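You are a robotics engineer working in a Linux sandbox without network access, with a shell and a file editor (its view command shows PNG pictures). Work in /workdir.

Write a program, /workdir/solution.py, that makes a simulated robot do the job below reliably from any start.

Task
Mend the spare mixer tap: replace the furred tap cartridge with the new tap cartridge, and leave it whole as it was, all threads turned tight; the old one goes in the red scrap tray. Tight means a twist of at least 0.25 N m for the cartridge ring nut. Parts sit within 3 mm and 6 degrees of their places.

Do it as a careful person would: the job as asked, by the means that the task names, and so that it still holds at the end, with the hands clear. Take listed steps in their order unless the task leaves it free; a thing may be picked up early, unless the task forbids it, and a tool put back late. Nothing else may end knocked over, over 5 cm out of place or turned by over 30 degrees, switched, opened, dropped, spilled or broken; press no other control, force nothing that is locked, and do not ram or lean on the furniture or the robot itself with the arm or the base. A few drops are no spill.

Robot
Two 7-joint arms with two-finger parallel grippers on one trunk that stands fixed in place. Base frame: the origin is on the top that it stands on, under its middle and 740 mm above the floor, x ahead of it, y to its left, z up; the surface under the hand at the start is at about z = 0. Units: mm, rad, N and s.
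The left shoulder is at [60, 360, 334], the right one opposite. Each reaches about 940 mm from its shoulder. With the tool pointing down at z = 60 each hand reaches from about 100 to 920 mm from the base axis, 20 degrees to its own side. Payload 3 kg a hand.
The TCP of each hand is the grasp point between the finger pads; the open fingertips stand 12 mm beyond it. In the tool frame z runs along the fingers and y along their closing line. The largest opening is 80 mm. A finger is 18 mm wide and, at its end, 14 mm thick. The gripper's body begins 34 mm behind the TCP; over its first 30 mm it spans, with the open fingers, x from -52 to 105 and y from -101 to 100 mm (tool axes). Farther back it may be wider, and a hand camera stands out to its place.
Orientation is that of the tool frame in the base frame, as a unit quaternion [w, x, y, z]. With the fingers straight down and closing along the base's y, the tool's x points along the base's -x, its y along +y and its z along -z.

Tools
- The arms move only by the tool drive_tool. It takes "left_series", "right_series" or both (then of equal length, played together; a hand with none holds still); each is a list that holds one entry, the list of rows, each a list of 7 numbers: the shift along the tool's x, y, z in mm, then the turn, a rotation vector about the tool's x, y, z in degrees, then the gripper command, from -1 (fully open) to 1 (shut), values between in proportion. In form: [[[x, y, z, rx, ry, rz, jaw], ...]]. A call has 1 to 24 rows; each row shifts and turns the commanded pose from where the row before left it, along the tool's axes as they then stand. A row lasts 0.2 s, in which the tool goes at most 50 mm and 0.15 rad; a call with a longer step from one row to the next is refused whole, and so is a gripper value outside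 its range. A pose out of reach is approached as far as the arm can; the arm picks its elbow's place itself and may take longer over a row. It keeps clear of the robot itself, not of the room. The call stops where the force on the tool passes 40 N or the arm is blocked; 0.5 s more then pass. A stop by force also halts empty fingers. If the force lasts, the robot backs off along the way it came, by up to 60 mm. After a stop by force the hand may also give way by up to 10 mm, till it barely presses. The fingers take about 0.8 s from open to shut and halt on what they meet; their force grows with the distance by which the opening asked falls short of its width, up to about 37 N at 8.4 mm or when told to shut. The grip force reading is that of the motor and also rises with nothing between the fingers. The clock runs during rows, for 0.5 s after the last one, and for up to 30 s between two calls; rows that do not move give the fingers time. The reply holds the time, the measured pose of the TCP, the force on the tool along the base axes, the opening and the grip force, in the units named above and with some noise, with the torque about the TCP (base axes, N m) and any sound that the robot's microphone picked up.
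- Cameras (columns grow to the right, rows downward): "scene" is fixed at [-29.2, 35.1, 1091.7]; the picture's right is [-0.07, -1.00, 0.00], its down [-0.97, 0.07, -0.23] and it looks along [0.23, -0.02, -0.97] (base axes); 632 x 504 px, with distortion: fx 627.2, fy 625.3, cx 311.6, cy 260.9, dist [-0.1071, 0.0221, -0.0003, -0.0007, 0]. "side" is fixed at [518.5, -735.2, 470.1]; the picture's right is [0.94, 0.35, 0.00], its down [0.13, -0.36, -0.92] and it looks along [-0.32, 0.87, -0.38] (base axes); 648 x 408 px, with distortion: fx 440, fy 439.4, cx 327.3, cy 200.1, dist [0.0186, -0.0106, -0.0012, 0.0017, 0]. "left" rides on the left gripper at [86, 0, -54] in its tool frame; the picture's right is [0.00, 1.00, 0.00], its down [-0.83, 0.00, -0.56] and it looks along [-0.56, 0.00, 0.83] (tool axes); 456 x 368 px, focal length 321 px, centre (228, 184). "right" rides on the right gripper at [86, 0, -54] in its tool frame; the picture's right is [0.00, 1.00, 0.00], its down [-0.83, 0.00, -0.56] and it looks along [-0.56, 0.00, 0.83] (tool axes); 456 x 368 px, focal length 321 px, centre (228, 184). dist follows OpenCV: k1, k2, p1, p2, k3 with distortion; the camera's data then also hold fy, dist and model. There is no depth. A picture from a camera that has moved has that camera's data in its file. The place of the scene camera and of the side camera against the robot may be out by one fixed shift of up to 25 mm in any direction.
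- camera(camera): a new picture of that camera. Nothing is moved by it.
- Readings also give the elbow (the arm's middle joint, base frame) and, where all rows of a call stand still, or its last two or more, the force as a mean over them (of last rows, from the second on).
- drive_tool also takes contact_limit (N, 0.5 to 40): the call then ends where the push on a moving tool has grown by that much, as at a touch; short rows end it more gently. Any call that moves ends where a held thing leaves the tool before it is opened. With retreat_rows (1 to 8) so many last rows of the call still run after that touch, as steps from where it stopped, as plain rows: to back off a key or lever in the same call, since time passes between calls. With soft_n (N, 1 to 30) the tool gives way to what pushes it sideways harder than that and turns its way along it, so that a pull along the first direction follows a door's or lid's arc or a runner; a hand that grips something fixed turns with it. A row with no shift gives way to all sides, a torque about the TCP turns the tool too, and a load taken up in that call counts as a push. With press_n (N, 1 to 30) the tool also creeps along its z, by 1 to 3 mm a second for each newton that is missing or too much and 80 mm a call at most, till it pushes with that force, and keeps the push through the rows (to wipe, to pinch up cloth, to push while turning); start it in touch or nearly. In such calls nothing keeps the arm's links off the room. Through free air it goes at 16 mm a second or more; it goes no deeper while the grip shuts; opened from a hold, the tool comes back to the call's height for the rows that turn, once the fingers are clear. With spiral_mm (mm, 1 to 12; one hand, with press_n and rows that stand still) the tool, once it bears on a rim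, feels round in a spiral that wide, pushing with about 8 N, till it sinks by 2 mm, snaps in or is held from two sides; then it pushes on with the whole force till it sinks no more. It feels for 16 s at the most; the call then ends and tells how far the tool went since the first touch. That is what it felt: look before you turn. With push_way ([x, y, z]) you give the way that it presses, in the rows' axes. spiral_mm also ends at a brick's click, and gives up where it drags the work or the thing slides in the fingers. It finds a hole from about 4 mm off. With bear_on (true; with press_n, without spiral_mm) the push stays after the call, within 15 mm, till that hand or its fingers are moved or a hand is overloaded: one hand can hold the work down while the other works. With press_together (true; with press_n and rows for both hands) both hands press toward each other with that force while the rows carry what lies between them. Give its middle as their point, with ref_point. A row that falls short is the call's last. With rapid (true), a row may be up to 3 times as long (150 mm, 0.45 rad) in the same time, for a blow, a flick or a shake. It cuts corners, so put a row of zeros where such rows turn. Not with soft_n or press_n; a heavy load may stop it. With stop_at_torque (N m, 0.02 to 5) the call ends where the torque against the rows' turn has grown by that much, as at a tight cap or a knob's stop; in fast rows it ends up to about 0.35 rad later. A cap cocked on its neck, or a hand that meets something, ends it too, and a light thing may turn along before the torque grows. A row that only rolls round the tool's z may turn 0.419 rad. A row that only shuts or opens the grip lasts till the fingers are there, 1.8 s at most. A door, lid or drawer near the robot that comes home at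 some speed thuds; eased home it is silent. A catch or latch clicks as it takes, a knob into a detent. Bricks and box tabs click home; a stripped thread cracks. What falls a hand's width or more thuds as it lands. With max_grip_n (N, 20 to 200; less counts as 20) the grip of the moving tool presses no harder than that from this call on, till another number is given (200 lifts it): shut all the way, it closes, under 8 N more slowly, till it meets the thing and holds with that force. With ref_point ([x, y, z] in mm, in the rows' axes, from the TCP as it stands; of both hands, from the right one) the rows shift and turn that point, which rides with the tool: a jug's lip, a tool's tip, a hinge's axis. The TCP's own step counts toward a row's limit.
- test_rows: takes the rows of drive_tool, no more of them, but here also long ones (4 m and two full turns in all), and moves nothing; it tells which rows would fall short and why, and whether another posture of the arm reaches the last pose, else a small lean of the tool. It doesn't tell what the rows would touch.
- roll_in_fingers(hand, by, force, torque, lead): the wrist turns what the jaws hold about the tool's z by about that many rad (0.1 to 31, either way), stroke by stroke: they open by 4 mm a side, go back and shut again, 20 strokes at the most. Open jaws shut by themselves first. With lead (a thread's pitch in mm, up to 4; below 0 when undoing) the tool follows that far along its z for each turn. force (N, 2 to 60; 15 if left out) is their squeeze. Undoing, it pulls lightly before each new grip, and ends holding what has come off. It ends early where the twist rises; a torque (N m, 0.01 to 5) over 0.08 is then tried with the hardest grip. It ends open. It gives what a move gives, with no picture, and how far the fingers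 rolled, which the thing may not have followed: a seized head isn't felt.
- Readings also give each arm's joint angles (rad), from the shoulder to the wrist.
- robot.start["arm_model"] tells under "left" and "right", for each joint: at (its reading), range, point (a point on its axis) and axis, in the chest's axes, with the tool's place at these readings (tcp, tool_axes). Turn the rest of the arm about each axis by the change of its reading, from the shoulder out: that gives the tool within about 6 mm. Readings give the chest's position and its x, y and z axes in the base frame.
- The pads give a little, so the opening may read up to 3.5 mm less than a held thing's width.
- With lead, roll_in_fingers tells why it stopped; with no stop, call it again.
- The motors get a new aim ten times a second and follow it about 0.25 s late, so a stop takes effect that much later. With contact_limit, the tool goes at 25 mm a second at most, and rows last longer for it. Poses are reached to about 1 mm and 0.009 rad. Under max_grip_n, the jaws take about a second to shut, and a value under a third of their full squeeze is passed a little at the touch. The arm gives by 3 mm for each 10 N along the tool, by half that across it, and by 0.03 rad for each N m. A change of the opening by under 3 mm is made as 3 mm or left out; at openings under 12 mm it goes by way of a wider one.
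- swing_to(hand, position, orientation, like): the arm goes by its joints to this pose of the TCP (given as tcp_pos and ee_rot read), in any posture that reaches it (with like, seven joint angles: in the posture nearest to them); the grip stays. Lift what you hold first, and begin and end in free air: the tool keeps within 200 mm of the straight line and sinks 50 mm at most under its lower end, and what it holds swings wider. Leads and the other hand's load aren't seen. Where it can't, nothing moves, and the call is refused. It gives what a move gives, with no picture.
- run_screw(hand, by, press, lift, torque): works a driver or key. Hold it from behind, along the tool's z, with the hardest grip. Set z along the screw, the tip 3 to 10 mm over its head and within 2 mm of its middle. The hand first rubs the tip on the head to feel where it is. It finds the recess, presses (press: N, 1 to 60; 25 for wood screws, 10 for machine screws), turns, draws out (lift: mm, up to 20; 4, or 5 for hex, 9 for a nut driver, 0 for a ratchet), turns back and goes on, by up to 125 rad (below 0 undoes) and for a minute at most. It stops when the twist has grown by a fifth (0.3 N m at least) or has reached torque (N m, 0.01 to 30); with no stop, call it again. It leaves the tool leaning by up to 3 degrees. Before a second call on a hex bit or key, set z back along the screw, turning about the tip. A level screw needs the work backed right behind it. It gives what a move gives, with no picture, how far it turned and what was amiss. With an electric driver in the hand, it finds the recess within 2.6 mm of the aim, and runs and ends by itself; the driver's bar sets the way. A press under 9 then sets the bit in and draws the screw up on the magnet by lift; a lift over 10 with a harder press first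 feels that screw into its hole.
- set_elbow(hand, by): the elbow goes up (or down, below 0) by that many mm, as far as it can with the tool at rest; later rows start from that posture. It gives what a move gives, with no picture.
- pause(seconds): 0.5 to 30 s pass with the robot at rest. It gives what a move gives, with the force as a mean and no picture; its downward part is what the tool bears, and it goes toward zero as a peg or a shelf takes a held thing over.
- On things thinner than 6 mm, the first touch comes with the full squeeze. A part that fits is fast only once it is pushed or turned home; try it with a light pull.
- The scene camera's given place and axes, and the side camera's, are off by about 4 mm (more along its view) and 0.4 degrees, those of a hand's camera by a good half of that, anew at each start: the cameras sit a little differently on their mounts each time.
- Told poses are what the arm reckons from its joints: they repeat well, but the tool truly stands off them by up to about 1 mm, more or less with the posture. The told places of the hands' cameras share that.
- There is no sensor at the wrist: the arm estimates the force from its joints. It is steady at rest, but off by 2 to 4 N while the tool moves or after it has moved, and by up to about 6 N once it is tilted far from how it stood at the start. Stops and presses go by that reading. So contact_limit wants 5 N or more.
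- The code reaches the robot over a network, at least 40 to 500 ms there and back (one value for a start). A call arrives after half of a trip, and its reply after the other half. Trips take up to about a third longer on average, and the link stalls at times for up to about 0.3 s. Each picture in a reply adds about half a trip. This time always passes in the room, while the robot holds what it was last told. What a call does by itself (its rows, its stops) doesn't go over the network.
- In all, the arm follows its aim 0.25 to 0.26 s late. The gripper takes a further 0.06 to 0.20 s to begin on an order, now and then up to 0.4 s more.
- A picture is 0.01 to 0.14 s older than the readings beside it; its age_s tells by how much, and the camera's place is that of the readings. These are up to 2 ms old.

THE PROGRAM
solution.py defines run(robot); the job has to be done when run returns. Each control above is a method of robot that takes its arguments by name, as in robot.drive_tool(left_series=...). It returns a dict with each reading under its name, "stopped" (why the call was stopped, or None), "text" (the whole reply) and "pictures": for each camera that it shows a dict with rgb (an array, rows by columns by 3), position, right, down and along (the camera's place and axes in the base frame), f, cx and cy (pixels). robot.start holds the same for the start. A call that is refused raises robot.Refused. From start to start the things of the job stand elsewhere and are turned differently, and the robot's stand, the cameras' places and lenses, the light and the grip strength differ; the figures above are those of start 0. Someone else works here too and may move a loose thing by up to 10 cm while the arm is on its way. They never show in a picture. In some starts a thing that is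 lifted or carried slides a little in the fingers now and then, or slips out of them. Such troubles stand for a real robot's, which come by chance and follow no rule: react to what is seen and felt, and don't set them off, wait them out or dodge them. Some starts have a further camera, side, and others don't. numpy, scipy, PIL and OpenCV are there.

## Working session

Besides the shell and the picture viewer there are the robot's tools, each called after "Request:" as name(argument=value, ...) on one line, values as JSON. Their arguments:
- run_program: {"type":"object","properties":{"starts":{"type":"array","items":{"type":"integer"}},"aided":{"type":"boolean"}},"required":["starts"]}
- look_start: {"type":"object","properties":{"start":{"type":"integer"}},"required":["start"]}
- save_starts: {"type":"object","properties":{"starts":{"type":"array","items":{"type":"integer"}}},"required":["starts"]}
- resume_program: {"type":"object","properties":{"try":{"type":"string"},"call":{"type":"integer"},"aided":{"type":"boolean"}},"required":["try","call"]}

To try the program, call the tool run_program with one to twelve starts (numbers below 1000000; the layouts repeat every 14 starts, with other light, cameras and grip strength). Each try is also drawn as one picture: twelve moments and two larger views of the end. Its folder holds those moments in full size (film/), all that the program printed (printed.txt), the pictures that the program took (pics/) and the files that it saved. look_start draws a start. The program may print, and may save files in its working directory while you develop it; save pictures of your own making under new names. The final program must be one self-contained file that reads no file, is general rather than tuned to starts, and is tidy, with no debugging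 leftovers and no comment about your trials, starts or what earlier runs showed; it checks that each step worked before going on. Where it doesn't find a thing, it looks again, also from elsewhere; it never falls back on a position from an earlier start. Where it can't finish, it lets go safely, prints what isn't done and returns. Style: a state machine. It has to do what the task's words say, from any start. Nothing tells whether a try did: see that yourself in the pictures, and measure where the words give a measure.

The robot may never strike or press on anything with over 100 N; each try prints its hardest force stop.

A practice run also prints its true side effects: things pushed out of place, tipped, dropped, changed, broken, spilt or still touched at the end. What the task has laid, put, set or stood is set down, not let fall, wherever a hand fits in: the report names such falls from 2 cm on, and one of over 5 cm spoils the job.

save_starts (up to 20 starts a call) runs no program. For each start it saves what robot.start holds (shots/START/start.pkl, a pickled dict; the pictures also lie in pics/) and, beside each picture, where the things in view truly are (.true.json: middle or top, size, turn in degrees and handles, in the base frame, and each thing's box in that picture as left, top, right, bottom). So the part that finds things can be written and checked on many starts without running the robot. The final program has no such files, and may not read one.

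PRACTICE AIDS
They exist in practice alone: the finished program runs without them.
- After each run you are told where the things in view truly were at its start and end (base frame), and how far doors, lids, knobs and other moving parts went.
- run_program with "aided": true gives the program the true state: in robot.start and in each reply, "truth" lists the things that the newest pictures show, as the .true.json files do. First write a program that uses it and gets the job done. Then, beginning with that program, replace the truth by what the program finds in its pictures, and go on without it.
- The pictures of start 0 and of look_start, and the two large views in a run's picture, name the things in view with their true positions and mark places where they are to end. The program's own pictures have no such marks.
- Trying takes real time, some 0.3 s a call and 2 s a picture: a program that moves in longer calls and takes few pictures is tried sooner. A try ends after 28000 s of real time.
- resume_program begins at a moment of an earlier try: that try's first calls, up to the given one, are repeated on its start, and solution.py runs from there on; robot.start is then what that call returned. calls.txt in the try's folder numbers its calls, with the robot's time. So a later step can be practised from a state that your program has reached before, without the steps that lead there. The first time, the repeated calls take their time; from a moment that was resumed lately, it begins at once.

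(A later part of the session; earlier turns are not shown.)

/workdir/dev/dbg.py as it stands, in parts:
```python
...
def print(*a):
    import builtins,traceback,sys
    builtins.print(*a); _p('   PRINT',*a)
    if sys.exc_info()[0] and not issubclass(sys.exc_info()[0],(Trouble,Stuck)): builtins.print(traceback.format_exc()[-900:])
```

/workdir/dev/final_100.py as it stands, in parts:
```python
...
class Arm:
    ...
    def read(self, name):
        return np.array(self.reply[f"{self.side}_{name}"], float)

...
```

Request:
run_program(starts=[336,337,338,339,340,341,342,343,344,345,346,347])

```text
start 336: the program ran to its end; ended at 560 s after 348 calls; force stops 0; side effects: none; picture: runs/100_start336/film.png
truly, at the start (base frame, mm): new tap cartridge middle [171.0, -5.0, 34.0], turned -99.0 degrees; cartridge ring nut middle [260.0, 240.0, 96.0], turned 180.0 degrees; mixer lever middle [260.0, 274.0, 129.0], turned 180.0 degrees; scrap dish top [255.0, -260.0, 4.0], turned -90.0 degrees; leaflet middle [572.0, 45.0, 133.0], turned -94.0 degrees; hobby tool box lid middle [684.0, 590.0, 167.0], turned to -0.0 degrees (shut 0.0, open 105.0); third socket switch middle [808.0, -305.0, 287.0], turned to -7.0 degrees (shut -7.0, open 7.0)
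truly, at the end (base frame, mm): new tap cartridge middle [261.0, 240.0, 95.0], turned 171.0 degrees; cartridge ring nut middle [260.0, 240.0, 97.0], turned -58.0 degrees; mixer lever middle [260.0, 274.0, 129.0], turned -180.0 degrees; furred tap cartridge middle [252.0, -265.0, 38.0], turned 131.0 degrees; scrap dish top [255.0, -260.0, 4.0], turned -90.0 degrees; fourth socket switch middle [808.0, -335.0, 287.0], turned to 7.0 degrees (shut -7.0, open 7.0); third socket switch middle [808.0, -305.0, 287.0], turned to -7.0 degrees (shut -7.0, open 7.0)
truly, parts that move: hobby tool box lid turns from 0 (shut) to 105 (open) degrees: -0 at the start, -0 to -0 on the way, -0 at the end; third socket switch turns from -7 (shut) to 7 (open) degrees: -7 at the start, -7 to -7 on the way, -7 at the end; fourth socket switch turns from -7 (shut) to 7 (open) degrees: 7 at the start, 7 to 7 on the way, 7 at the end
The tap has its new cartridge, and the old one is in the scrap tray.

start 337: the program ran to its end; ended at 571 s after 381 calls; force stops 0; side effects: none; picture: runs/100_start337/film.png
truly, at the start (base frame, mm): new tap cartridge middle [250.0, 476.0, 34.0], turned -90.0 degrees; cartridge ring nut middle [354.0, 339.0, 96.0], turned 135.0 degrees; mixer lever middle [377.0, 363.0, 129.0], turned 135.0 degrees; scrap dish top [162.0, 190.0, 4.0], turned 37.0 degrees; leaflet middle [380.0, 26.0, 133.0], turned -134.0 degrees
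truly, at the end (base frame, mm): new tap cartridge middle [354.0, 339.0, 95.0], turned -80.0 degrees; cartridge ring nut middle [354.0, 339.0, 96.0], turned -108.0 degrees; mixer lever middle [378.0, 363.0, 129.0], turned 134.0 degrees; furred tap cartridge middle [173.0, 211.0, 38.0], turned 57.0 degrees; scrap dish top [162.0, 190.0, 4.0], turned 37.0 degrees; third socket switch middle [356.0, -434.0, 287.0], turned to -7.0 degrees (shut -7.0, open 7.0); fourth socket switch middle [335.0, -455.0, 287.0], turned to 7.0 degrees (shut -7.0, open 7.0); leaflet middle [380.0, 26.0, 133.0], turned -134.0 degrees
truly, parts that move: third socket switch turns from -7 (shut) to 7 (open) degrees: -7 at the start, -7 to -7 on the way, -7 at the end; fourth socket switch turns from -7 (shut) to 7 (open) degrees: 7 at the start, 7 to 7 on the way, 7 at the end; hobby tool box lid turns from 0 (shut) to 105 (open) degrees: -0 at the start, -0 to -0 on the way, -0 at the end
park: the part has slipped
Looking for the lever.
The tap has its new cartridge, and the old one is in the scrap tray.

start 338: the program ran to its end; ended at 905 s after 548 calls; force stops 0; side effects: none; picture: runs/100_start338/film.png
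truly, at the start (base frame, mm): new tap cartridge middle [336.0, 303.0, 34.0], turned -82.0 degrees; cartridge ring nut middle [210.0, 290.0, 96.0], turned 180.0 degrees; mixer lever middle [210.0, 324.0, 129.0], turned 180.0 degrees; scrap dish top [205.0, -210.0, 4.0], turned -90.0 degrees; hobby tool box lid middle [634.0, 640.0, 167.0], turned to -0.0 degrees (shut 0.0, open 105.0); leaflet middle [547.0, 103.0, 133.0], turned -82.0 degrees; hobby tool box middle [635.0, 640.0, 62.0], turned -90.0 degrees; third socket switch middle [758.0, -255.0, 287.0], turned to -7.0 degrees (shut -7.0, open 7.0)
truly, at the end (base frame, mm): new tap cartridge middle [210.0, 289.0, 95.0], turned -168.0 degrees; cartridge ring nut middle [210.0, 290.0, 96.0], turned -129.0 degrees; mixer lever middle [210.0, 324.0, 129.0], turned -179.0 degrees; furred tap cartridge middle [195.0, -216.0, 38.0], turned 84.0 degrees; scrap dish top [205.0, -210.0, 4.0], turned -90.0 degrees; fourth socket switch middle [758.0, -285.0, 287.0], turned to 7.0 degrees (shut -7.0, open 7.0); third socket switch middle [758.0, -255.0, 287.0], turned to -7.0 degrees (shut -7.0, open 7.0)
truly, parts that move: hobby tool box lid turns from 0 (shut) to 105 (open) degrees: -0 at the start, -0 to -0 on the way, -0 at the end; third socket switch turns from -7 (shut) to 7 (open) degrees: -7 at the start, -7 to -7 on the way, -7 at the end; fourth socket switch turns from -7 (shut) to 7 (open) degrees: 7 at the start, 7 to 7 on the way, 7 at the end
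park: the part has slipped
Looking for the lever.
fetch: the part has slipped
Looking for the new cartridge.
Looking for the lever.
Looking for the lever.
Looking for the lever.
The tap has its new cartridge, and the old one is in the scrap tray.

start 339: the program ran to its end; ended at 799 s after 519 calls; force stops 0; side effects: none; picture: runs/100_start339/film.png
truly, at the start (base frame, mm): new tap cartridge middle [148.0, 132.0, 34.0], turned -26.0 degrees; cartridge ring nut middle [210.0, 290.0, 96.0], turned -180.0 degrees; mixer lever middle [210.0, 324.0, 129.0], turned -180.0 degrees; scrap dish top [205.0, -210.0, 4.0], turned -90.0 degrees; leaflet middle [515.0, 194.0, 133.0], turned -78.0 degrees; hobby tool box lid middle [634.0, 640.0, 167.0], turned to -0.0 degrees (shut 0.0, open 105.0); third socket switch middle [759.0, -255.0, 287.0], turned to -7.0 degrees (shut -7.0, open 7.0); fourth socket switch middle [759.0, -285.0, 287.0], turned to 7.0 degrees (shut -7.0, open 7.0); hobby tool box middle [635.0, 640.0, 62.0], turned -90.0 degrees
truly, at the end (base frame, mm): new tap cartridge middle [210.0, 291.0, 95.0], turned 20.0 degrees; cartridge ring nut middle [210.0, 290.0, 97.0], turned -133.0 degrees; mixer lever middle [210.0, 324.0, 130.0], turned -179.0 degrees; furred tap cartridge middle [200.0, -211.0, 38.0], turned 103.0 degrees; scrap dish top [205.0, -210.0, 4.0], turned -90.0 degrees; fourth socket switch middle [759.0, -285.0, 287.0], turned to 7.0 degrees (shut -7.0, open 7.0); third socket switch middle [759.0, -255.0, 287.0], turned to -7.0 degrees (shut -7.0, open 7.0)
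truly, parts that move: hobby tool box lid turns from 0 (shut) to 105 (open) degrees: -0 at the start, -0 to -0 on the way, -0 at the end; third socket switch turns from -7 (shut) to 7 (open) degrees: -7 at the start, -7 to -7 on the way, -7 at the end; fourth socket switch turns from -7 (shut) to 7 (open) degrees: 7 at the start, 7 to 7 on the way, 7 at the end
mount: the part has slipped
Looking for the lever.
Looking for the lever.
Looking for the lever.
The tap has its new cartridge, and the old one is in the scrap tray.

start 340: the program ran to its end; ended at 658 s after 422 calls; force stops 0; side effects: none; picture: runs/100_start340/film.png
truly, at the start (base frame, mm): new tap cartridge middle [216.0, 175.0, 34.0], turned -125.0 degrees; cartridge ring nut middle [210.0, 290.0, 96.0], turned 180.0 degrees; mixer lever middle [210.0, 324.0, 129.0], turned 180.0 degrees; scrap dish top [205.0, -210.0, 4.0], turned -90.0 degrees; third socket switch middle [758.0, -255.0, 287.0], turned to -7.0 degrees (shut -7.0, open 7.0); leaflet middle [576.0, 159.0, 133.0], turned -79.0 degrees; hobby tool box lid middle [634.0, 640.0, 167.0], turned to -0.0 degrees (shut 0.0, open 105.0); fourth socket switch middle [758.0, -285.0, 287.0], turned to 7.0 degrees (shut -7.0, open 7.0); hobby tool box middle [635.0, 640.0, 62.0], turned -90.0 degrees
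truly, at the end (base frame, mm): new tap cartridge middle [209.0, 290.0, 95.0], turned -79.0 degrees; cartridge ring nut middle [210.0, 290.0, 96.0], turned -129.0 degrees; mixer lever middle [211.0, 324.0, 129.0], turned 178.0 degrees; furred tap cartridge middle [200.0, -214.0, 38.0], turned 101.0 degrees; scrap dish top [205.0, -210.0, 4.0], turned -90.0 degrees; fourth socket switch middle [758.0, -285.0, 287.0], turned to 7.0 degrees (shut -7.0, open 7.0); third socket switch middle [758.0, -255.0, 287.0], turned to -7.0 degrees (shut -7.0, open 7.0)
truly, parts that move: third socket switch turns from -7 (shut) to 7 (open) degrees: -7 at the start, -7 to -7 on the way, -7 at the end; hobby tool box lid turns from 0 (shut) to 105 (open) degrees: -0 at the start, -0 to -0 on the way, -0 at the end; fourth socket switch turns from -7 (shut) to 7 (open) degrees: 7 at the start, 7 to 7 on the way, 7 at the end
The tap has its new cartridge, and the old one is in the scrap tray.

start 341: the program ran to its end; ended at 676 s after 393 calls; force stops 0; side effects: none; picture: runs/100_start341/film.png
truly, at the start (base frame, mm): new tap cartridge middle [128.0, 31.0, 34.0], turned 96.0 degrees; cartridge ring nut middle [260.0, 240.0, 96.0], turned 180.0 degrees; mixer lever middle [260.0, 274.0, 129.0], turned 180.0 degrees; scrap dish top [255.0, -260.0, 4.0], turned -90.0 degrees; leaflet middle [632.0, 127.0, 133.0], turned -105.0 degrees; hobby tool box lid middle [684.0, 590.0, 167.0], turned to -0.0 degrees (shut 0.0, open 105.0)
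truly, at the end (base frame, mm): new tap cartridge middle [260.0, 240.0, 95.0], turned 148.0 degrees; cartridge ring nut middle [260.0, 240.0, 96.0], turned -46.0 degrees; mixer lever middle [260.0, 274.0, 129.0], turned -180.0 degrees; furred tap cartridge middle [246.0, -267.0, 38.0], turned 139.0 degrees; scrap dish top [255.0, -260.0, 4.0], turned -90.0 degrees; fourth socket switch middle [808.0, -335.0, 287.0], turned to 7.0 degrees (shut -7.0, open 7.0); third socket switch middle [808.0, -305.0, 287.0], turned to -7.0 degrees (shut -7.0, open 7.0)
truly, parts that move: hobby tool box lid turns from 0 (shut) to 105 (open) degrees: -0 at the start, -0 to -0 on the way, -0 at the end; fourth socket switch turns from -7 (shut) to 7 (open) degrees: 7 at the start, 7 to 7 on the way, 7 at the end; third socket switch turns from -7 (shut) to 7 (open) degrees: -7 at the start, -7 to -7 on the way, -7 at the end
mount: the part has slipped
Looking for the ring nut.
The tap has its new cartridge, and the old one is in the scrap tray.

start 342: the program ran to its end; ended at 672 s after 405 calls; force stops 0; side effects: none; picture: runs/100_start342/film.png
truly, at the start (base frame, mm): new tap cartridge middle [193.0, -54.0, 34.0], turned -52.0 degrees; cartridge ring nut middle [260.0, 140.0, 96.0], turned -180.0 degrees; mixer lever middle [260.0, 174.0, 129.0], turned -180.0 degrees; scrap dish top [255.0, -360.0, 4.0], turned -90.0 degrees; third socket switch middle [809.0, -405.0, 287.0], turned to -7.0 degrees (shut -7.0, open 7.0); hobby tool box lid middle [684.0, 490.0, 167.0], turned to -0.0 degrees (shut 0.0, open 105.0); leaflet middle [564.0, 37.0, 133.0], turned -98.0 degrees; hobby tool box middle [685.0, 490.0, 62.0], turned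 -90.0 degrees
truly, at the end (base frame, mm): new tap cartridge middle [260.0, 141.0, 95.0], turned -111.0 degrees; cartridge ring nut middle [260.0, 140.0, 96.0], turned -76.0 degrees; mixer lever middle [261.0, 174.0, 129.0], turned 179.0 degrees; furred tap cartridge middle [245.0, -363.0, 38.0], turned 113.0 degrees; scrap dish top [255.0, -360.0, 4.0], turned -90.0 degrees; fourth socket switch middle [809.0, -435.0, 287.0], turned to 7.0 degrees (shut -7.0, open 7.0); third socket switch middle [809.0, -405.0, 287.0], turned to -7.0 degrees (shut -7.0, open 7.0)
truly, parts that move: third socket switch turns from -7 (shut) to 7 (open) degrees: -7 at the start, -7 to -7 on the way, -7 at the end; hobby tool box lid turns from 0 (shut) to 105 (open) degrees: -0 at the start, -0 to -0 on the way, -0 at the end; fourth socket switch turns from -7 (shut) to 7 (open) degrees: 7 at the start, 7 to 7 on the way, 7 at the end
park: the part has slipped
Looking for the lever.
mount: the part has slipped
Looking for the ring nut.
fetch: the part has slipped
Looking for the ring nut.
The tap has its new cartridge, and the old one is in the scrap tray.

start 343: the program ran to its end; ended at 742 s after 438 calls; force stops 0; side effects: none; picture: runs/100_start343/film.png
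truly, at the start (base frame, mm): new tap cartridge middle [103.0, 79.0, 34.0], turned 28.0 degrees; cartridge ring nut middle [260.0, 140.0, 96.0], turned -180.0 degrees; mixer lever middle [260.0, 174.0, 129.0], turned -180.0 degrees; scrap dish top [255.0, -360.0, 4.0], turned -90.0 degrees; hobby tool box lid middle [684.0, 490.0, 167.0], turned to -0.0 degrees (shut 0.0, open 105.0); leaflet middle [553.0, -47.0, 133.0], turned -87.0 degrees; hobby tool box middle [685.0, 490.0, 62.0], turned -90.0 degrees
truly, at the end (base frame, mm): cartridge ring nut middle [260.0, 140.0, 96.0], turned -123.0 degrees; mixer lever middle [260.0, 174.0, 129.0], turned -179.0 degrees; furred tap cartridge middle [251.0, -360.0, 38.0], turned 111.0 degrees; scrap dish top [255.0, -360.0, 4.0], turned -90.0 degrees
truly, parts that move: hobby tool box lid turns from 0 (shut) to 105 (open) degrees: -0 at the start, -0 to -0 on the way, -0 at the end; fourth socket switch turns from -7 (shut) to 7 (open) degrees: 7 at the start, 7 to 7 on the way, 7 at the end; third socket switch turns from -7 (shut) to 7 (open) degrees: -7 at the start, -7 to -7 on the way, -7 at the end
park: the part has slipped
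Looking for the lever.
fetch: the part has slipped
Looking for the ring nut.
Looking for the lever.
Looking for the lever.
The tap has its new cartridge, and the old one is in the scrap tray.

start 344: the program ran to its end; ended at 615 s after 352 calls; force stops 1, the hardest at 40 N; side effects: none; picture: runs/100_start344/film.png
truly, at the start (base frame, mm): new tap cartridge middle [138.0, 120.0, 34.0], turned 155.0 degrees; cartridge ring nut middle [260.0, 240.0, 96.0], turned 180.0 degrees; mixer lever middle [260.0, 274.0, 129.0], turned 180.0 degrees; scrap dish top [255.0, -260.0, 4.0], turned -90.0 degrees; leaflet middle [560.0, 53.0, 133.0], turned -83.0 degrees; hobby tool box lid middle [684.0, 590.0, 167.0], turned to -0.0 degrees (shut 0.0, open 105.0)
truly, at the end (base frame, mm): new tap cartridge middle [261.0, 240.0, 95.0], turned 154.0 degrees; cartridge ring nut middle [260.0, 240.0, 96.0], turned -59.0 degrees; mixer lever middle [260.0, 274.0, 129.0], turned -180.0 degrees; furred tap cartridge middle [253.0, -260.0, 38.0], turned 130.0 degrees; scrap dish top [255.0, -260.0, 4.0], turned -90.0 degrees; fourth socket switch middle [808.0, -335.0, 287.0], turned to 7.0 degrees (shut -7.0, open 7.0); third socket switch middle [808.0, -305.0, 287.0], turned to -7.0 degrees (shut -7.0, open 7.0)
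truly, parts that move: hobby tool box lid turns from 0 (shut) to 105 (open) degrees: -0 at the start, -0 to -0 on the way, -0 at the end; fourth socket switch turns from -7 (shut) to 7 (open) degrees: 7 at the start, 7 to 7 on the way, 7 at the end; third socket switch turns from -7 (shut) to 7 (open) degrees: -7 at the start, -7 to -7 on the way, -7 at the end
The tap has its new cartridge, and the old one is in the scrap tray.

start 345: the program ran to its end; ended at 596 s after 355 calls; force stops 0; side effects: none; picture: runs/100_start345/film.png
truly, at the start (base frame, mm): new tap cartridge middle [385.0, 228.0, 34.0], turned -133.0 degrees; cartridge ring nut middle [260.0, 140.0, 96.0], turned 180.0 degrees; mixer lever middle [260.0, 174.0, 129.0], turned 180.0 degrees; scrap dish top [185.0, -42.0, 4.0], turned -96.0 degrees; leaflet middle [619.0, 41.0, 133.0], turned -107.0 degrees; hobby tool box lid middle [684.0, 490.0, 167.0], turned to -0.0 degrees (shut 0.0, open 105.0); hobby tool box middle [685.0, 490.0, 62.0], turned -90.0 degrees
truly, at the end (base frame, mm): new tap cartridge middle [260.0, 139.0, 95.0], turned 127.0 degrees; cartridge ring nut middle [260.0, 140.0, 97.0], turned -62.0 degrees; mixer lever middle [260.0, 174.0, 129.0], turned 180.0 degrees; furred tap cartridge middle [190.0, -36.0, 38.0], turned -97.0 degrees; fourth socket switch middle [808.0, -435.0, 287.0], turned to 7.0 degrees (shut -7.0, open 7.0); third socket switch middle [808.0, -405.0, 287.0], turned to -7.0 degrees (shut -7.0, open 7.0)
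truly, parts that move: hobby tool box lid turns from 0 (shut) to 105 (open) degrees: -0 at the start, -0 to -0 on the way, -0 at the end; third socket switch turns from -7 (shut) to 7 (open) degrees: -7 at the start, -7 to -7 on the way, -7 at the end; fourth socket switch turns from -7 (shut) to 7 (open) degrees: 7 at the start, 7 to 7 on the way, 7 at the end
Looking for the lever.
The tap has its new cartridge, and the old one is in the scrap tray.

start 346: the program ran to its end; ended at 588 s after 349 calls; force stops 0; side effects: none; picture: runs/100_start346/film.png
truly, at the start (base frame, mm): new tap cartridge middle [190.0, 71.0, 34.0], turned 102.0 degrees; cartridge ring nut middle [260.0, 240.0, 96.0], turned 180.0 degrees; mixer lever middle [260.0, 274.0, 129.0], turned 180.0 degrees; scrap dish top [255.0, -260.0, 4.0], turned -90.0 degrees; leaflet middle [551.0, 40.0, 133.0], turned -93.0 degrees; hobby tool box lid middle [684.0, 590.0, 167.0], turned to -0.0 degrees (shut 0.0, open 105.0); third socket switch middle [808.0, -305.0, 287.0], turned to -7.0 degrees (shut -7.0, open 7.0); fourth socket switch middle [808.0, -335.0, 287.0], turned to 7.0 degrees (shut -7.0, open 7.0); hobby tool box middle [685.0, 590.0, 62.0], turned -90.0 degrees
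truly, at the end (base frame, mm): new tap cartridge middle [260.0, 240.0, 95.0], turned 104.0 degrees; cartridge ring nut middle [260.0, 240.0, 96.0], turned -57.0 degrees; mixer lever middle [260.0, 274.0, 129.0], turned 180.0 degrees; furred tap cartridge middle [245.0, -265.0, 38.0], turned 139.0 degrees; scrap dish top [255.0, -260.0, 4.0], turned -90.0 degrees; fourth socket switch middle [808.0, -335.0, 287.0], turned to 7.0 degrees (shut -7.0, open 7.0); third socket switch middle [808.0, -305.0, 287.0], turned to -7.0 degrees (shut -7.0, open 7.0)
truly, parts that move: hobby tool box lid turns from 0 (shut) to 105 (open) degrees: -0 at the start, -0 to -0 on the way, -0 at the end; third socket switch turns from -7 (shut) to 7 (open) degrees: -7 at the start, -7 to -7 on the way, -7 at the end; fourth socket switch turns from -7 (shut) to 7 (open) degrees: 7 at the start, 7 to 7 on the way, 7 at the end
The tap has its new cartridge, and the old one is in the scrap tray.

start 347: the program ran to its end; ended at 528 s after 358 calls; force stops 0; side effects: none; picture: runs/100_start347/film.png
truly, at the start (base frame, mm): new tap cartridge middle [280.0, 215.0, 34.0], turned -126.0 degrees; cartridge ring nut middle [354.0, 339.0, 96.0], turned 135.0 degrees; mixer lever middle [377.0, 363.0, 129.0], turned 135.0 degrees; scrap dish top [158.0, 157.0, 4.0], turned -112.0 degrees; leaflet middle [417.0, 32.0, 133.0], turned -151.0 degrees; hobby tool box lid middle [901.0, 287.0, 167.0], turned to -0.0 degrees (shut 0.0, open 105.0)
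truly, at the end (base frame, mm): cartridge ring nut middle [354.0, 339.0, 97.0], turned -120.0 degrees; mixer lever middle [377.0, 364.0, 129.0], turned 136.0 degrees; furred tap cartridge middle [155.0, 166.0, 38.0], turned 93.0 degrees; scrap dish top [158.0, 157.0, 4.0], turned -112.0 degrees; third socket switch middle [356.0, -434.0, 287.0], turned to -7.0 degrees (shut -7.0, open 7.0); fourth socket switch middle [335.0, -455.0, 287.0], turned to 7.0 degrees (shut -7.0, open 7.0); leaflet middle [417.0, 32.0, 133.0], turned -151.0 degrees
truly, parts that move: hobby tool box lid turns from 0 (shut) to 105 (open) degrees: -0 at the start, -0 to -0 on the way, -0 at the end; third socket switch turns from -7 (shut) to 7 (open) degrees: -7 at the start, -7 to -7 on the way, -7 at the end; fourth socket switch turns from -7 (shut) to 7 (open) degrees: 7 at the start, 7 to 7 on the way, 7 at the end
The tap has its new cartridge, and the old one is in the scrap tray.
```

View /workdir/runs/100_start343/film.png

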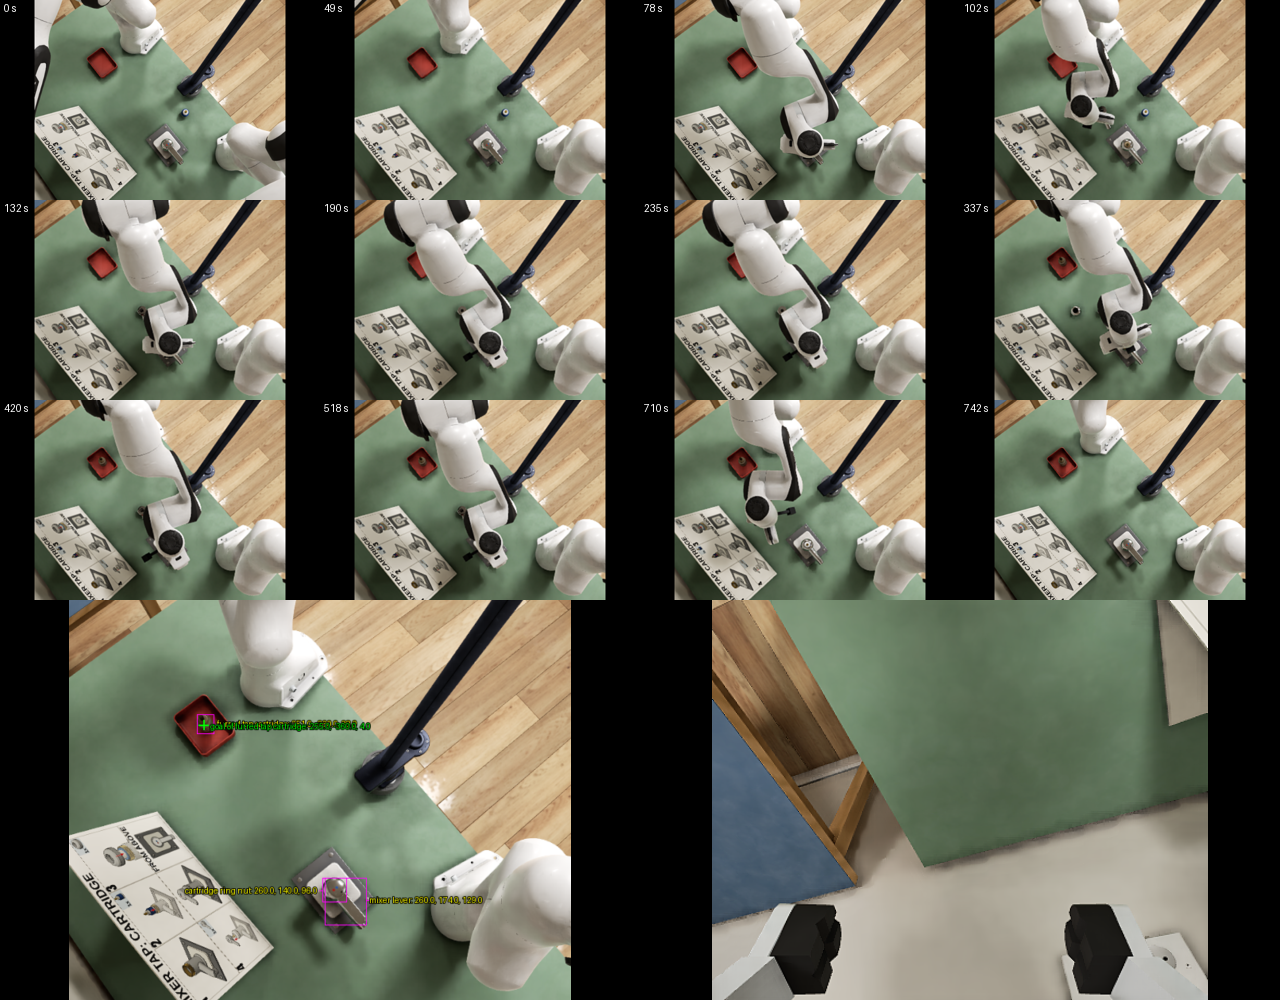

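View /workdir/runs/100_start347/film.png

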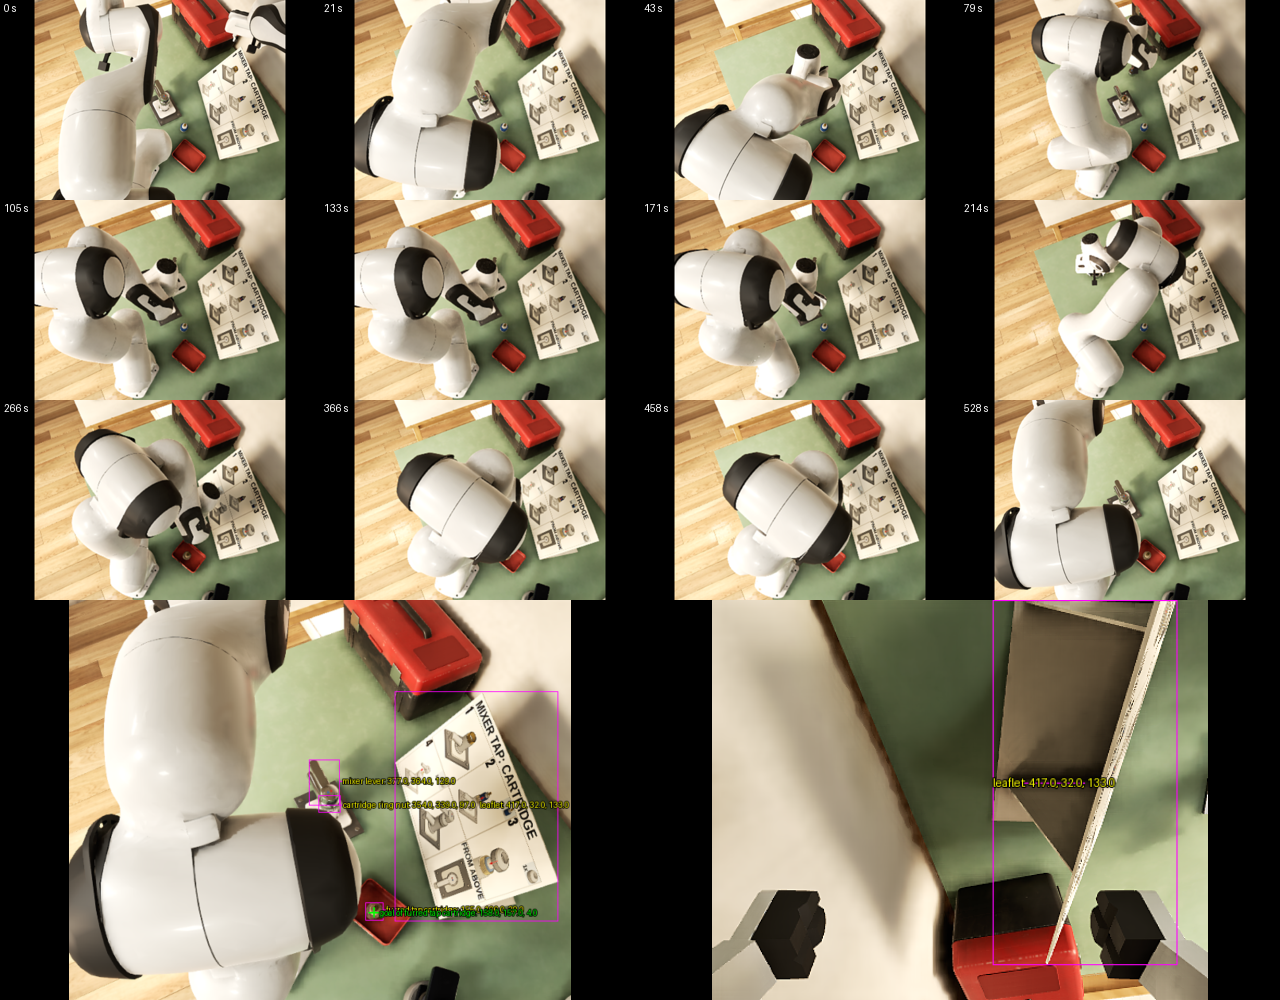

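```bash
cd /workdir/runs/100_start344; ls; grep -n -v -E "drive_tool$|test_rows$|camera$|set_elbow$" calls.txt; for s in 336 340 346; do grep -c roll ../100_start$s/calls.txt; done
```

```text
calls.txt
film
film.png
pics
printed.txt
solution.py
4:4 5.2 s swing_to
6:6 17.7 s swing_to
8:8 31.1 s swing_to
10:10 45.3 s swing_to
15:15 54.1 s swing_to
302:302 524.6 s roll_in_fingers
307:307 536.1 s roll_in_fingers
312:312 555.2 s roll_in_fingers
351:351 614.2 s swing_to
3
3
3
```

```bash
cd /workdir; cat > solution.py <<'E'
def run(robot):
    print(robot.start["text"][:1500])
E
```

```text
(no output)
```

Request:
resume_program(try="100_start344", call=307)

```text
start 344: the program ran to its end; ended at 536 s after 0 calls; force stops 1, the hardest at 40 N; side effects: none; picture: runs/101_start344/film.png
truly, at the start (base frame, mm): new tap cartridge middle [138.0, 120.0, 34.0], turned 155.0 degrees; cartridge ring nut middle [260.0, 240.0, 96.0], turned 180.0 degrees; mixer lever middle [260.0, 274.0, 129.0], turned 180.0 degrees; scrap dish top [255.0, -260.0, 4.0], turned -90.0 degrees; leaflet middle [560.0, 53.0, 133.0], turned -83.0 degrees; hobby tool box lid middle [684.0, 590.0, 167.0], turned to -0.0 degrees (shut 0.0, open 105.0)
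truly, at the end (base frame, mm): new tap cartridge middle [261.0, 240.0, 95.0], turned 154.0 degrees; cartridge ring nut middle [260.0, 240.0, 97.0], turned -48.0 degrees; mixer lever middle [293.0, 70.0, 16.0], turned 161.0 degrees; furred tap cartridge middle [253.0, -260.0, 38.0], turned 130.0 degrees; scrap dish top [255.0, -260.0, 4.0], turned -90.0 degrees; leaflet middle [560.0, 53.0, 133.0], turned -83.0 degrees
truly, parts that move: hobby tool box lid turns from 0 (shut) to 105 (open) degrees: -0 at the start, -0 to -0 on the way, -0 at the end; fourth socket switch turns from -7 (shut) to 7 (open) degrees: 7 at the start, 7 to 7 on the way, 7 at the end; third socket switch turns from -7 (shut) to 7 (open) degrees: -7 at the start, -7 to -7 on the way, -7 at the end
t: 536.1
left_tcp_pos: [-295.2, 697.2, 429.8]
left_ee_rot: [0.0, 0.928, -0.371, -0.001]
left_wrist_force: [-0.7, -0.4, -0.2]
left_mean force: [-0.72, -0.48, -0.16]
left_ft_torque: [0.26, 0.02, -0.04]
left_opening: 80.1
left_gripper_force: 0.1
left_joint angles: [-2.281, -0.229, -0.091, 2.07, -0.021, 1.297, 0.017]
left_elbow: [49.0, 362.2, 660.0]
right_tcp_pos: [260.5, 239.9, 98.0]
right_ee_rot: [-0.01, 0.961, -0.277, 0.002]
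right_wrist_force: [-1.7, -0.2, 0.2]
right_mean force: [-1.01, -0.01, 0.4]
right_ft_torque: [0.07, -0.34, -0.13]
right_opening: 73.8
right_gripper_force: 0.1
right_joint angles: [0.89, 0.609, 0.374, 1.902, -0.346, 0.67, -1.108]
right_elbow: [190.0, -152.0, 549.0]
chest position: [-0.1, -0.0, 333.9]
chest axes: [[1.0, 0.0, 0.0], [0.0, 1.0, 0.0], [0.0, 0.0, 1.0]]
stops so far: 1, the hardest at 40 N
fingers rolled: 0.506
strokes: 1
```

```bash
cd /workdir; cp dev/final_100.py solution.py; sed -n 296,316p runs/100_start344/calls.txt
```

```text
296 511.6 s drive_tool
297 512.9 s drive_tool
298 514.3 s drive_tool
299 515.6 s drive_tool
300 516.8 s drive_tool
301 519.3 s drive_tool
302 524.6 s roll_in_fingers
303 525.5 s drive_tool
304 526.8 s drive_tool
305 527.9 s drive_tool
306 530.4 s drive_tool
307 536.1 s roll_in_fingers
308 537.0 s drive_tool
309 538.4 s drive_tool
310 539.5 s drive_tool
311 541.8 s drive_tool
312 555.2 s roll_in_fingers
313 556.7 s drive_tool
314 557.8 s drive_tool
315 559.1 s drive_tool
316 559.3 s camera
```

```bash
cd /workdir; cat > solution.py <<'E'
def run(robot):
    print([l for l in robot.start["text"].split("\n") if "stop" in l or "right_tcp" in l or "right_wrist" in l])
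E
```

```text
(no output)
```

Request:
resume_program(try="100_start344", call=302)

```text
start 344: the program ran to its end; ended at 525 s after 0 calls; force stops 1, the hardest at 40 N; side effects: none; picture: runs/102_start344/film.png
truly, at the start (base frame, mm): new tap cartridge middle [138.0, 120.0, 34.0], turned 155.0 degrees; cartridge ring nut middle [260.0, 240.0, 96.0], turned 180.0 degrees; mixer lever middle [260.0, 274.0, 129.0], turned 180.0 degrees; scrap dish top [255.0, -260.0, 4.0], turned -90.0 degrees; leaflet middle [560.0, 53.0, 133.0], turned -83.0 degrees; hobby tool box lid middle [684.0, 590.0, 167.0], turned to -0.0 degrees (shut 0.0, open 105.0)
truly, at the end (base frame, mm): new tap cartridge middle [261.0, 240.0, 95.0], turned 154.0 degrees; cartridge ring nut middle [260.0, 240.0, 97.0], turned -20.0 degrees; mixer lever middle [293.0, 70.0, 16.0], turned 161.0 degrees; furred tap cartridge middle [253.0, -260.0, 38.0], turned 130.0 degrees; scrap dish top [255.0, -260.0, 4.0], turned -90.0 degrees; leaflet middle [560.0, 53.0, 133.0], turned -83.0 degrees
truly, parts that move: hobby tool box lid turns from 0 (shut) to 105 (open) degrees: -0 at the start, -0 to -0 on the way, -0 at the end; fourth socket switch turns from -7 (shut) to 7 (open) degrees: 7 at the start, 7 to 7 on the way, 7 at the end; third socket switch turns from -7 (shut) to 7 (open) degrees: -7 at the start, -7 to -7 on the way, -7 at the end
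['right_tcp_pos: [261.6, 240.3, 97.4]', 'right_wrist_force: [-1.8, -0.3, 0.1]', 'stops so far: 1, the hardest at 40 N']
```

```bash
cd /workdir; cp dev/final_100.py solution.py; awk '{d=$2-p; p=$2; if($4=="drive_tool" && d>5.5) print $0, d}' runs/100_start344/calls.txt; sed -n 1,22p runs/100_start344/calls.txt
```

```text
5 16.4 s drive_tool 11.2
7 29.6 s drive_tool 11.9
9 43.9 s drive_tool 12.8
1 1.4 s test_rows
2 3.1 s drive_tool
3 4.2 s drive_tool
4 5.2 s swing_to
5 16.4 s drive_tool
6 17.7 s swing_to
7 29.6 s drive_tool
8 31.1 s swing_to
9 43.9 s drive_tool
10 45.3 s swing_to
11 45.5 s test_rows
12 49.6 s drive_tool
13 51.5 s drive_tool
14 52.5 s drive_tool
15 54.1 s swing_to
16 54.3 s camera
17 56.0 s test_rows
18 56.2 s camera
19 56.6 s test_rows
20 59.3 s drive_tool
21 59.5 s camera
22 61.0 s camera
```

```bash
cd /workdir; cmp solution.py dev/final_100.py && echo "solution.py is the clean build"; ls runs | tail -4; cat > solution.py <<'E'
def run(robot):
    print([l for l in robot.start["text"].split("\n") if "stop" in l or "_tcp" in l or "_wrist" in l])
E
awk '$4=="camera"{printf "%s(%ds) ",$1,$2}' runs/100_start344/calls.txt
```

```text
solution.py is the clean build
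100_start346
100_start347
101_start344
102_start344
16(54s) 18(56s) 21(59s) 22(61s) 26(68s) 31(75s) 35(81s) 41(84s) 44(87s) 47(90s) 48(91s) 61(99s) 67(111s) 72(119s) 78(130s) 149(259s) 154(268s) 160(278s) 165(284s) 171(297s) 175(305s) 177(306s) 183(316s) 187(323s) 190(328s) 194(335s) 200(342s) 213(363s) 217(369s) 219(373s) 225(382s) 230(390s) 238(404s) 316(559s) 321(565s) 323(569s) 327(577s) 332(583s) 346(603s) 352(614s) 
```

Request:
resume_program(try="100_start344", call=15)

```text
start 344: the program ran to its end; ended at 54 s after 0 calls; force stops 0; side effects: none; picture: runs/103_start344/film.png
truly, at the start (base frame, mm): new tap cartridge middle [138.0, 120.0, 34.0], turned 155.0 degrees; cartridge ring nut middle [260.0, 240.0, 96.0], turned 180.0 degrees; mixer lever middle [260.0, 274.0, 129.0], turned 180.0 degrees; scrap dish top [255.0, -260.0, 4.0], turned -90.0 degrees; leaflet middle [560.0, 53.0, 133.0], turned -83.0 degrees; hobby tool box lid middle [684.0, 590.0, 167.0], turned to -0.0 degrees (shut 0.0, open 105.0)
truly, at the end (base frame, mm): new tap cartridge middle [138.0, 120.0, 34.0], turned 155.0 degrees; cartridge ring nut middle [260.0, 240.0, 96.0], turned 180.0 degrees; mixer lever middle [260.0, 274.0, 129.0], turned 180.0 degrees; scrap dish top [255.0, -260.0, 4.0], turned -90.0 degrees; fourth socket switch middle [808.0, -335.0, 287.0], turned to 7.0 degrees (shut -7.0, open 7.0); third socket switch middle [808.0, -305.0, 287.0], turned to -7.0 degrees (shut -7.0, open 7.0)
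truly, parts that move: hobby tool box lid turns from 0 (shut) to 105 (open) degrees: -0 at the start, -0 to -0 on the way, -0 at the end; fourth socket switch turns from -7 (shut) to 7 (open) degrees: 7 at the start, 7 to 7 on the way, 7 at the end; third socket switch turns from -7 (shut) to 7 (open) degrees: -7 at the start, -7 to -7 on the way, -7 at the end
['left_tcp_pos: [-295.2, 697.3, 429.8]', 'left_wrist_force: [-0.7, 0.0, 0.2]', 'right_tcp_pos: [473.2, -432.5, 429.8]', 'right_wrist_force: [-1.4, -0.1, 0.7]']
```

```bash
cd /workdir; cp dev/final_100.py solution.py; wc -l solution.py
```

```text
2009 solution.py
```

```bash
cd /workdir && cmp dev/final_100.py solution.py && echo SAME && wc -l solution.py && python3 -c "import ast;ast.parse(open('solution.py').read());print('parses')" && grep -nE "open\(|pickle|imwrite|truth|np\.load|np\.save|start [0-9]|trial|debug" solution.py | head -20; sed -n 1,60p solution.py
```

```text
SAME
2009 solution.py
parses
"""Mend the spare mixer tap: change its cartridge and put the old one in the scrap tray.

The job is a state machine (class Job, at the end). Lengths are in mm and angles in degrees. A
hand's pose is the array [x, y, z, yaw, pitch]: yaw is the way its camera faces, and pitch swings
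the fingertips from straight down toward that way, so the closing line always stays level.
"""
import re
from contextlib import suppress
from copy import copy
from enum import Enum, auto
from functools import cache, cached_property
from itertools import count, product
from typing import NamedTuple

import cv2
import numpy as np
from scipy import ndimage, optimize
from scipy.spatial.transform import Rotation

UP = np.array([0.0, 0.0, 1.0])


class Trouble(Exception):
    """A step did not work out; the state machine may try it again."""


class OutOfReach(Trouble):
    """The arm has halted at its own limits, without touching anything."""


class Stuck(Exception):
    """The job cannot be finished."""


# ---------------------------------------------------------------------------------- geometry

def wrap(angle):
    return (angle + 180.0) % 360.0 - 180.0


def unit(vector):
    return vector / np.linalg.norm(vector, axis=-1, keepdims=True)


def level(angle):
    """The level unit vector that points at this angle from the base's x axis."""
    angle = np.radians(angle)
    return np.stack([np.cos(angle), np.sin(angle), 0.0 * angle], axis=-1)


def bearing(vector):
    return np.degrees(np.arctan2(vector[..., 1], vector[..., 0]))


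def point(place, z):
    return np.array([place[0], place[1], z], float)


def pose_at(place, z, yaw, pitch=0.0):
    return np.array([place[0], place[1], z, yaw, pitch], float)
```

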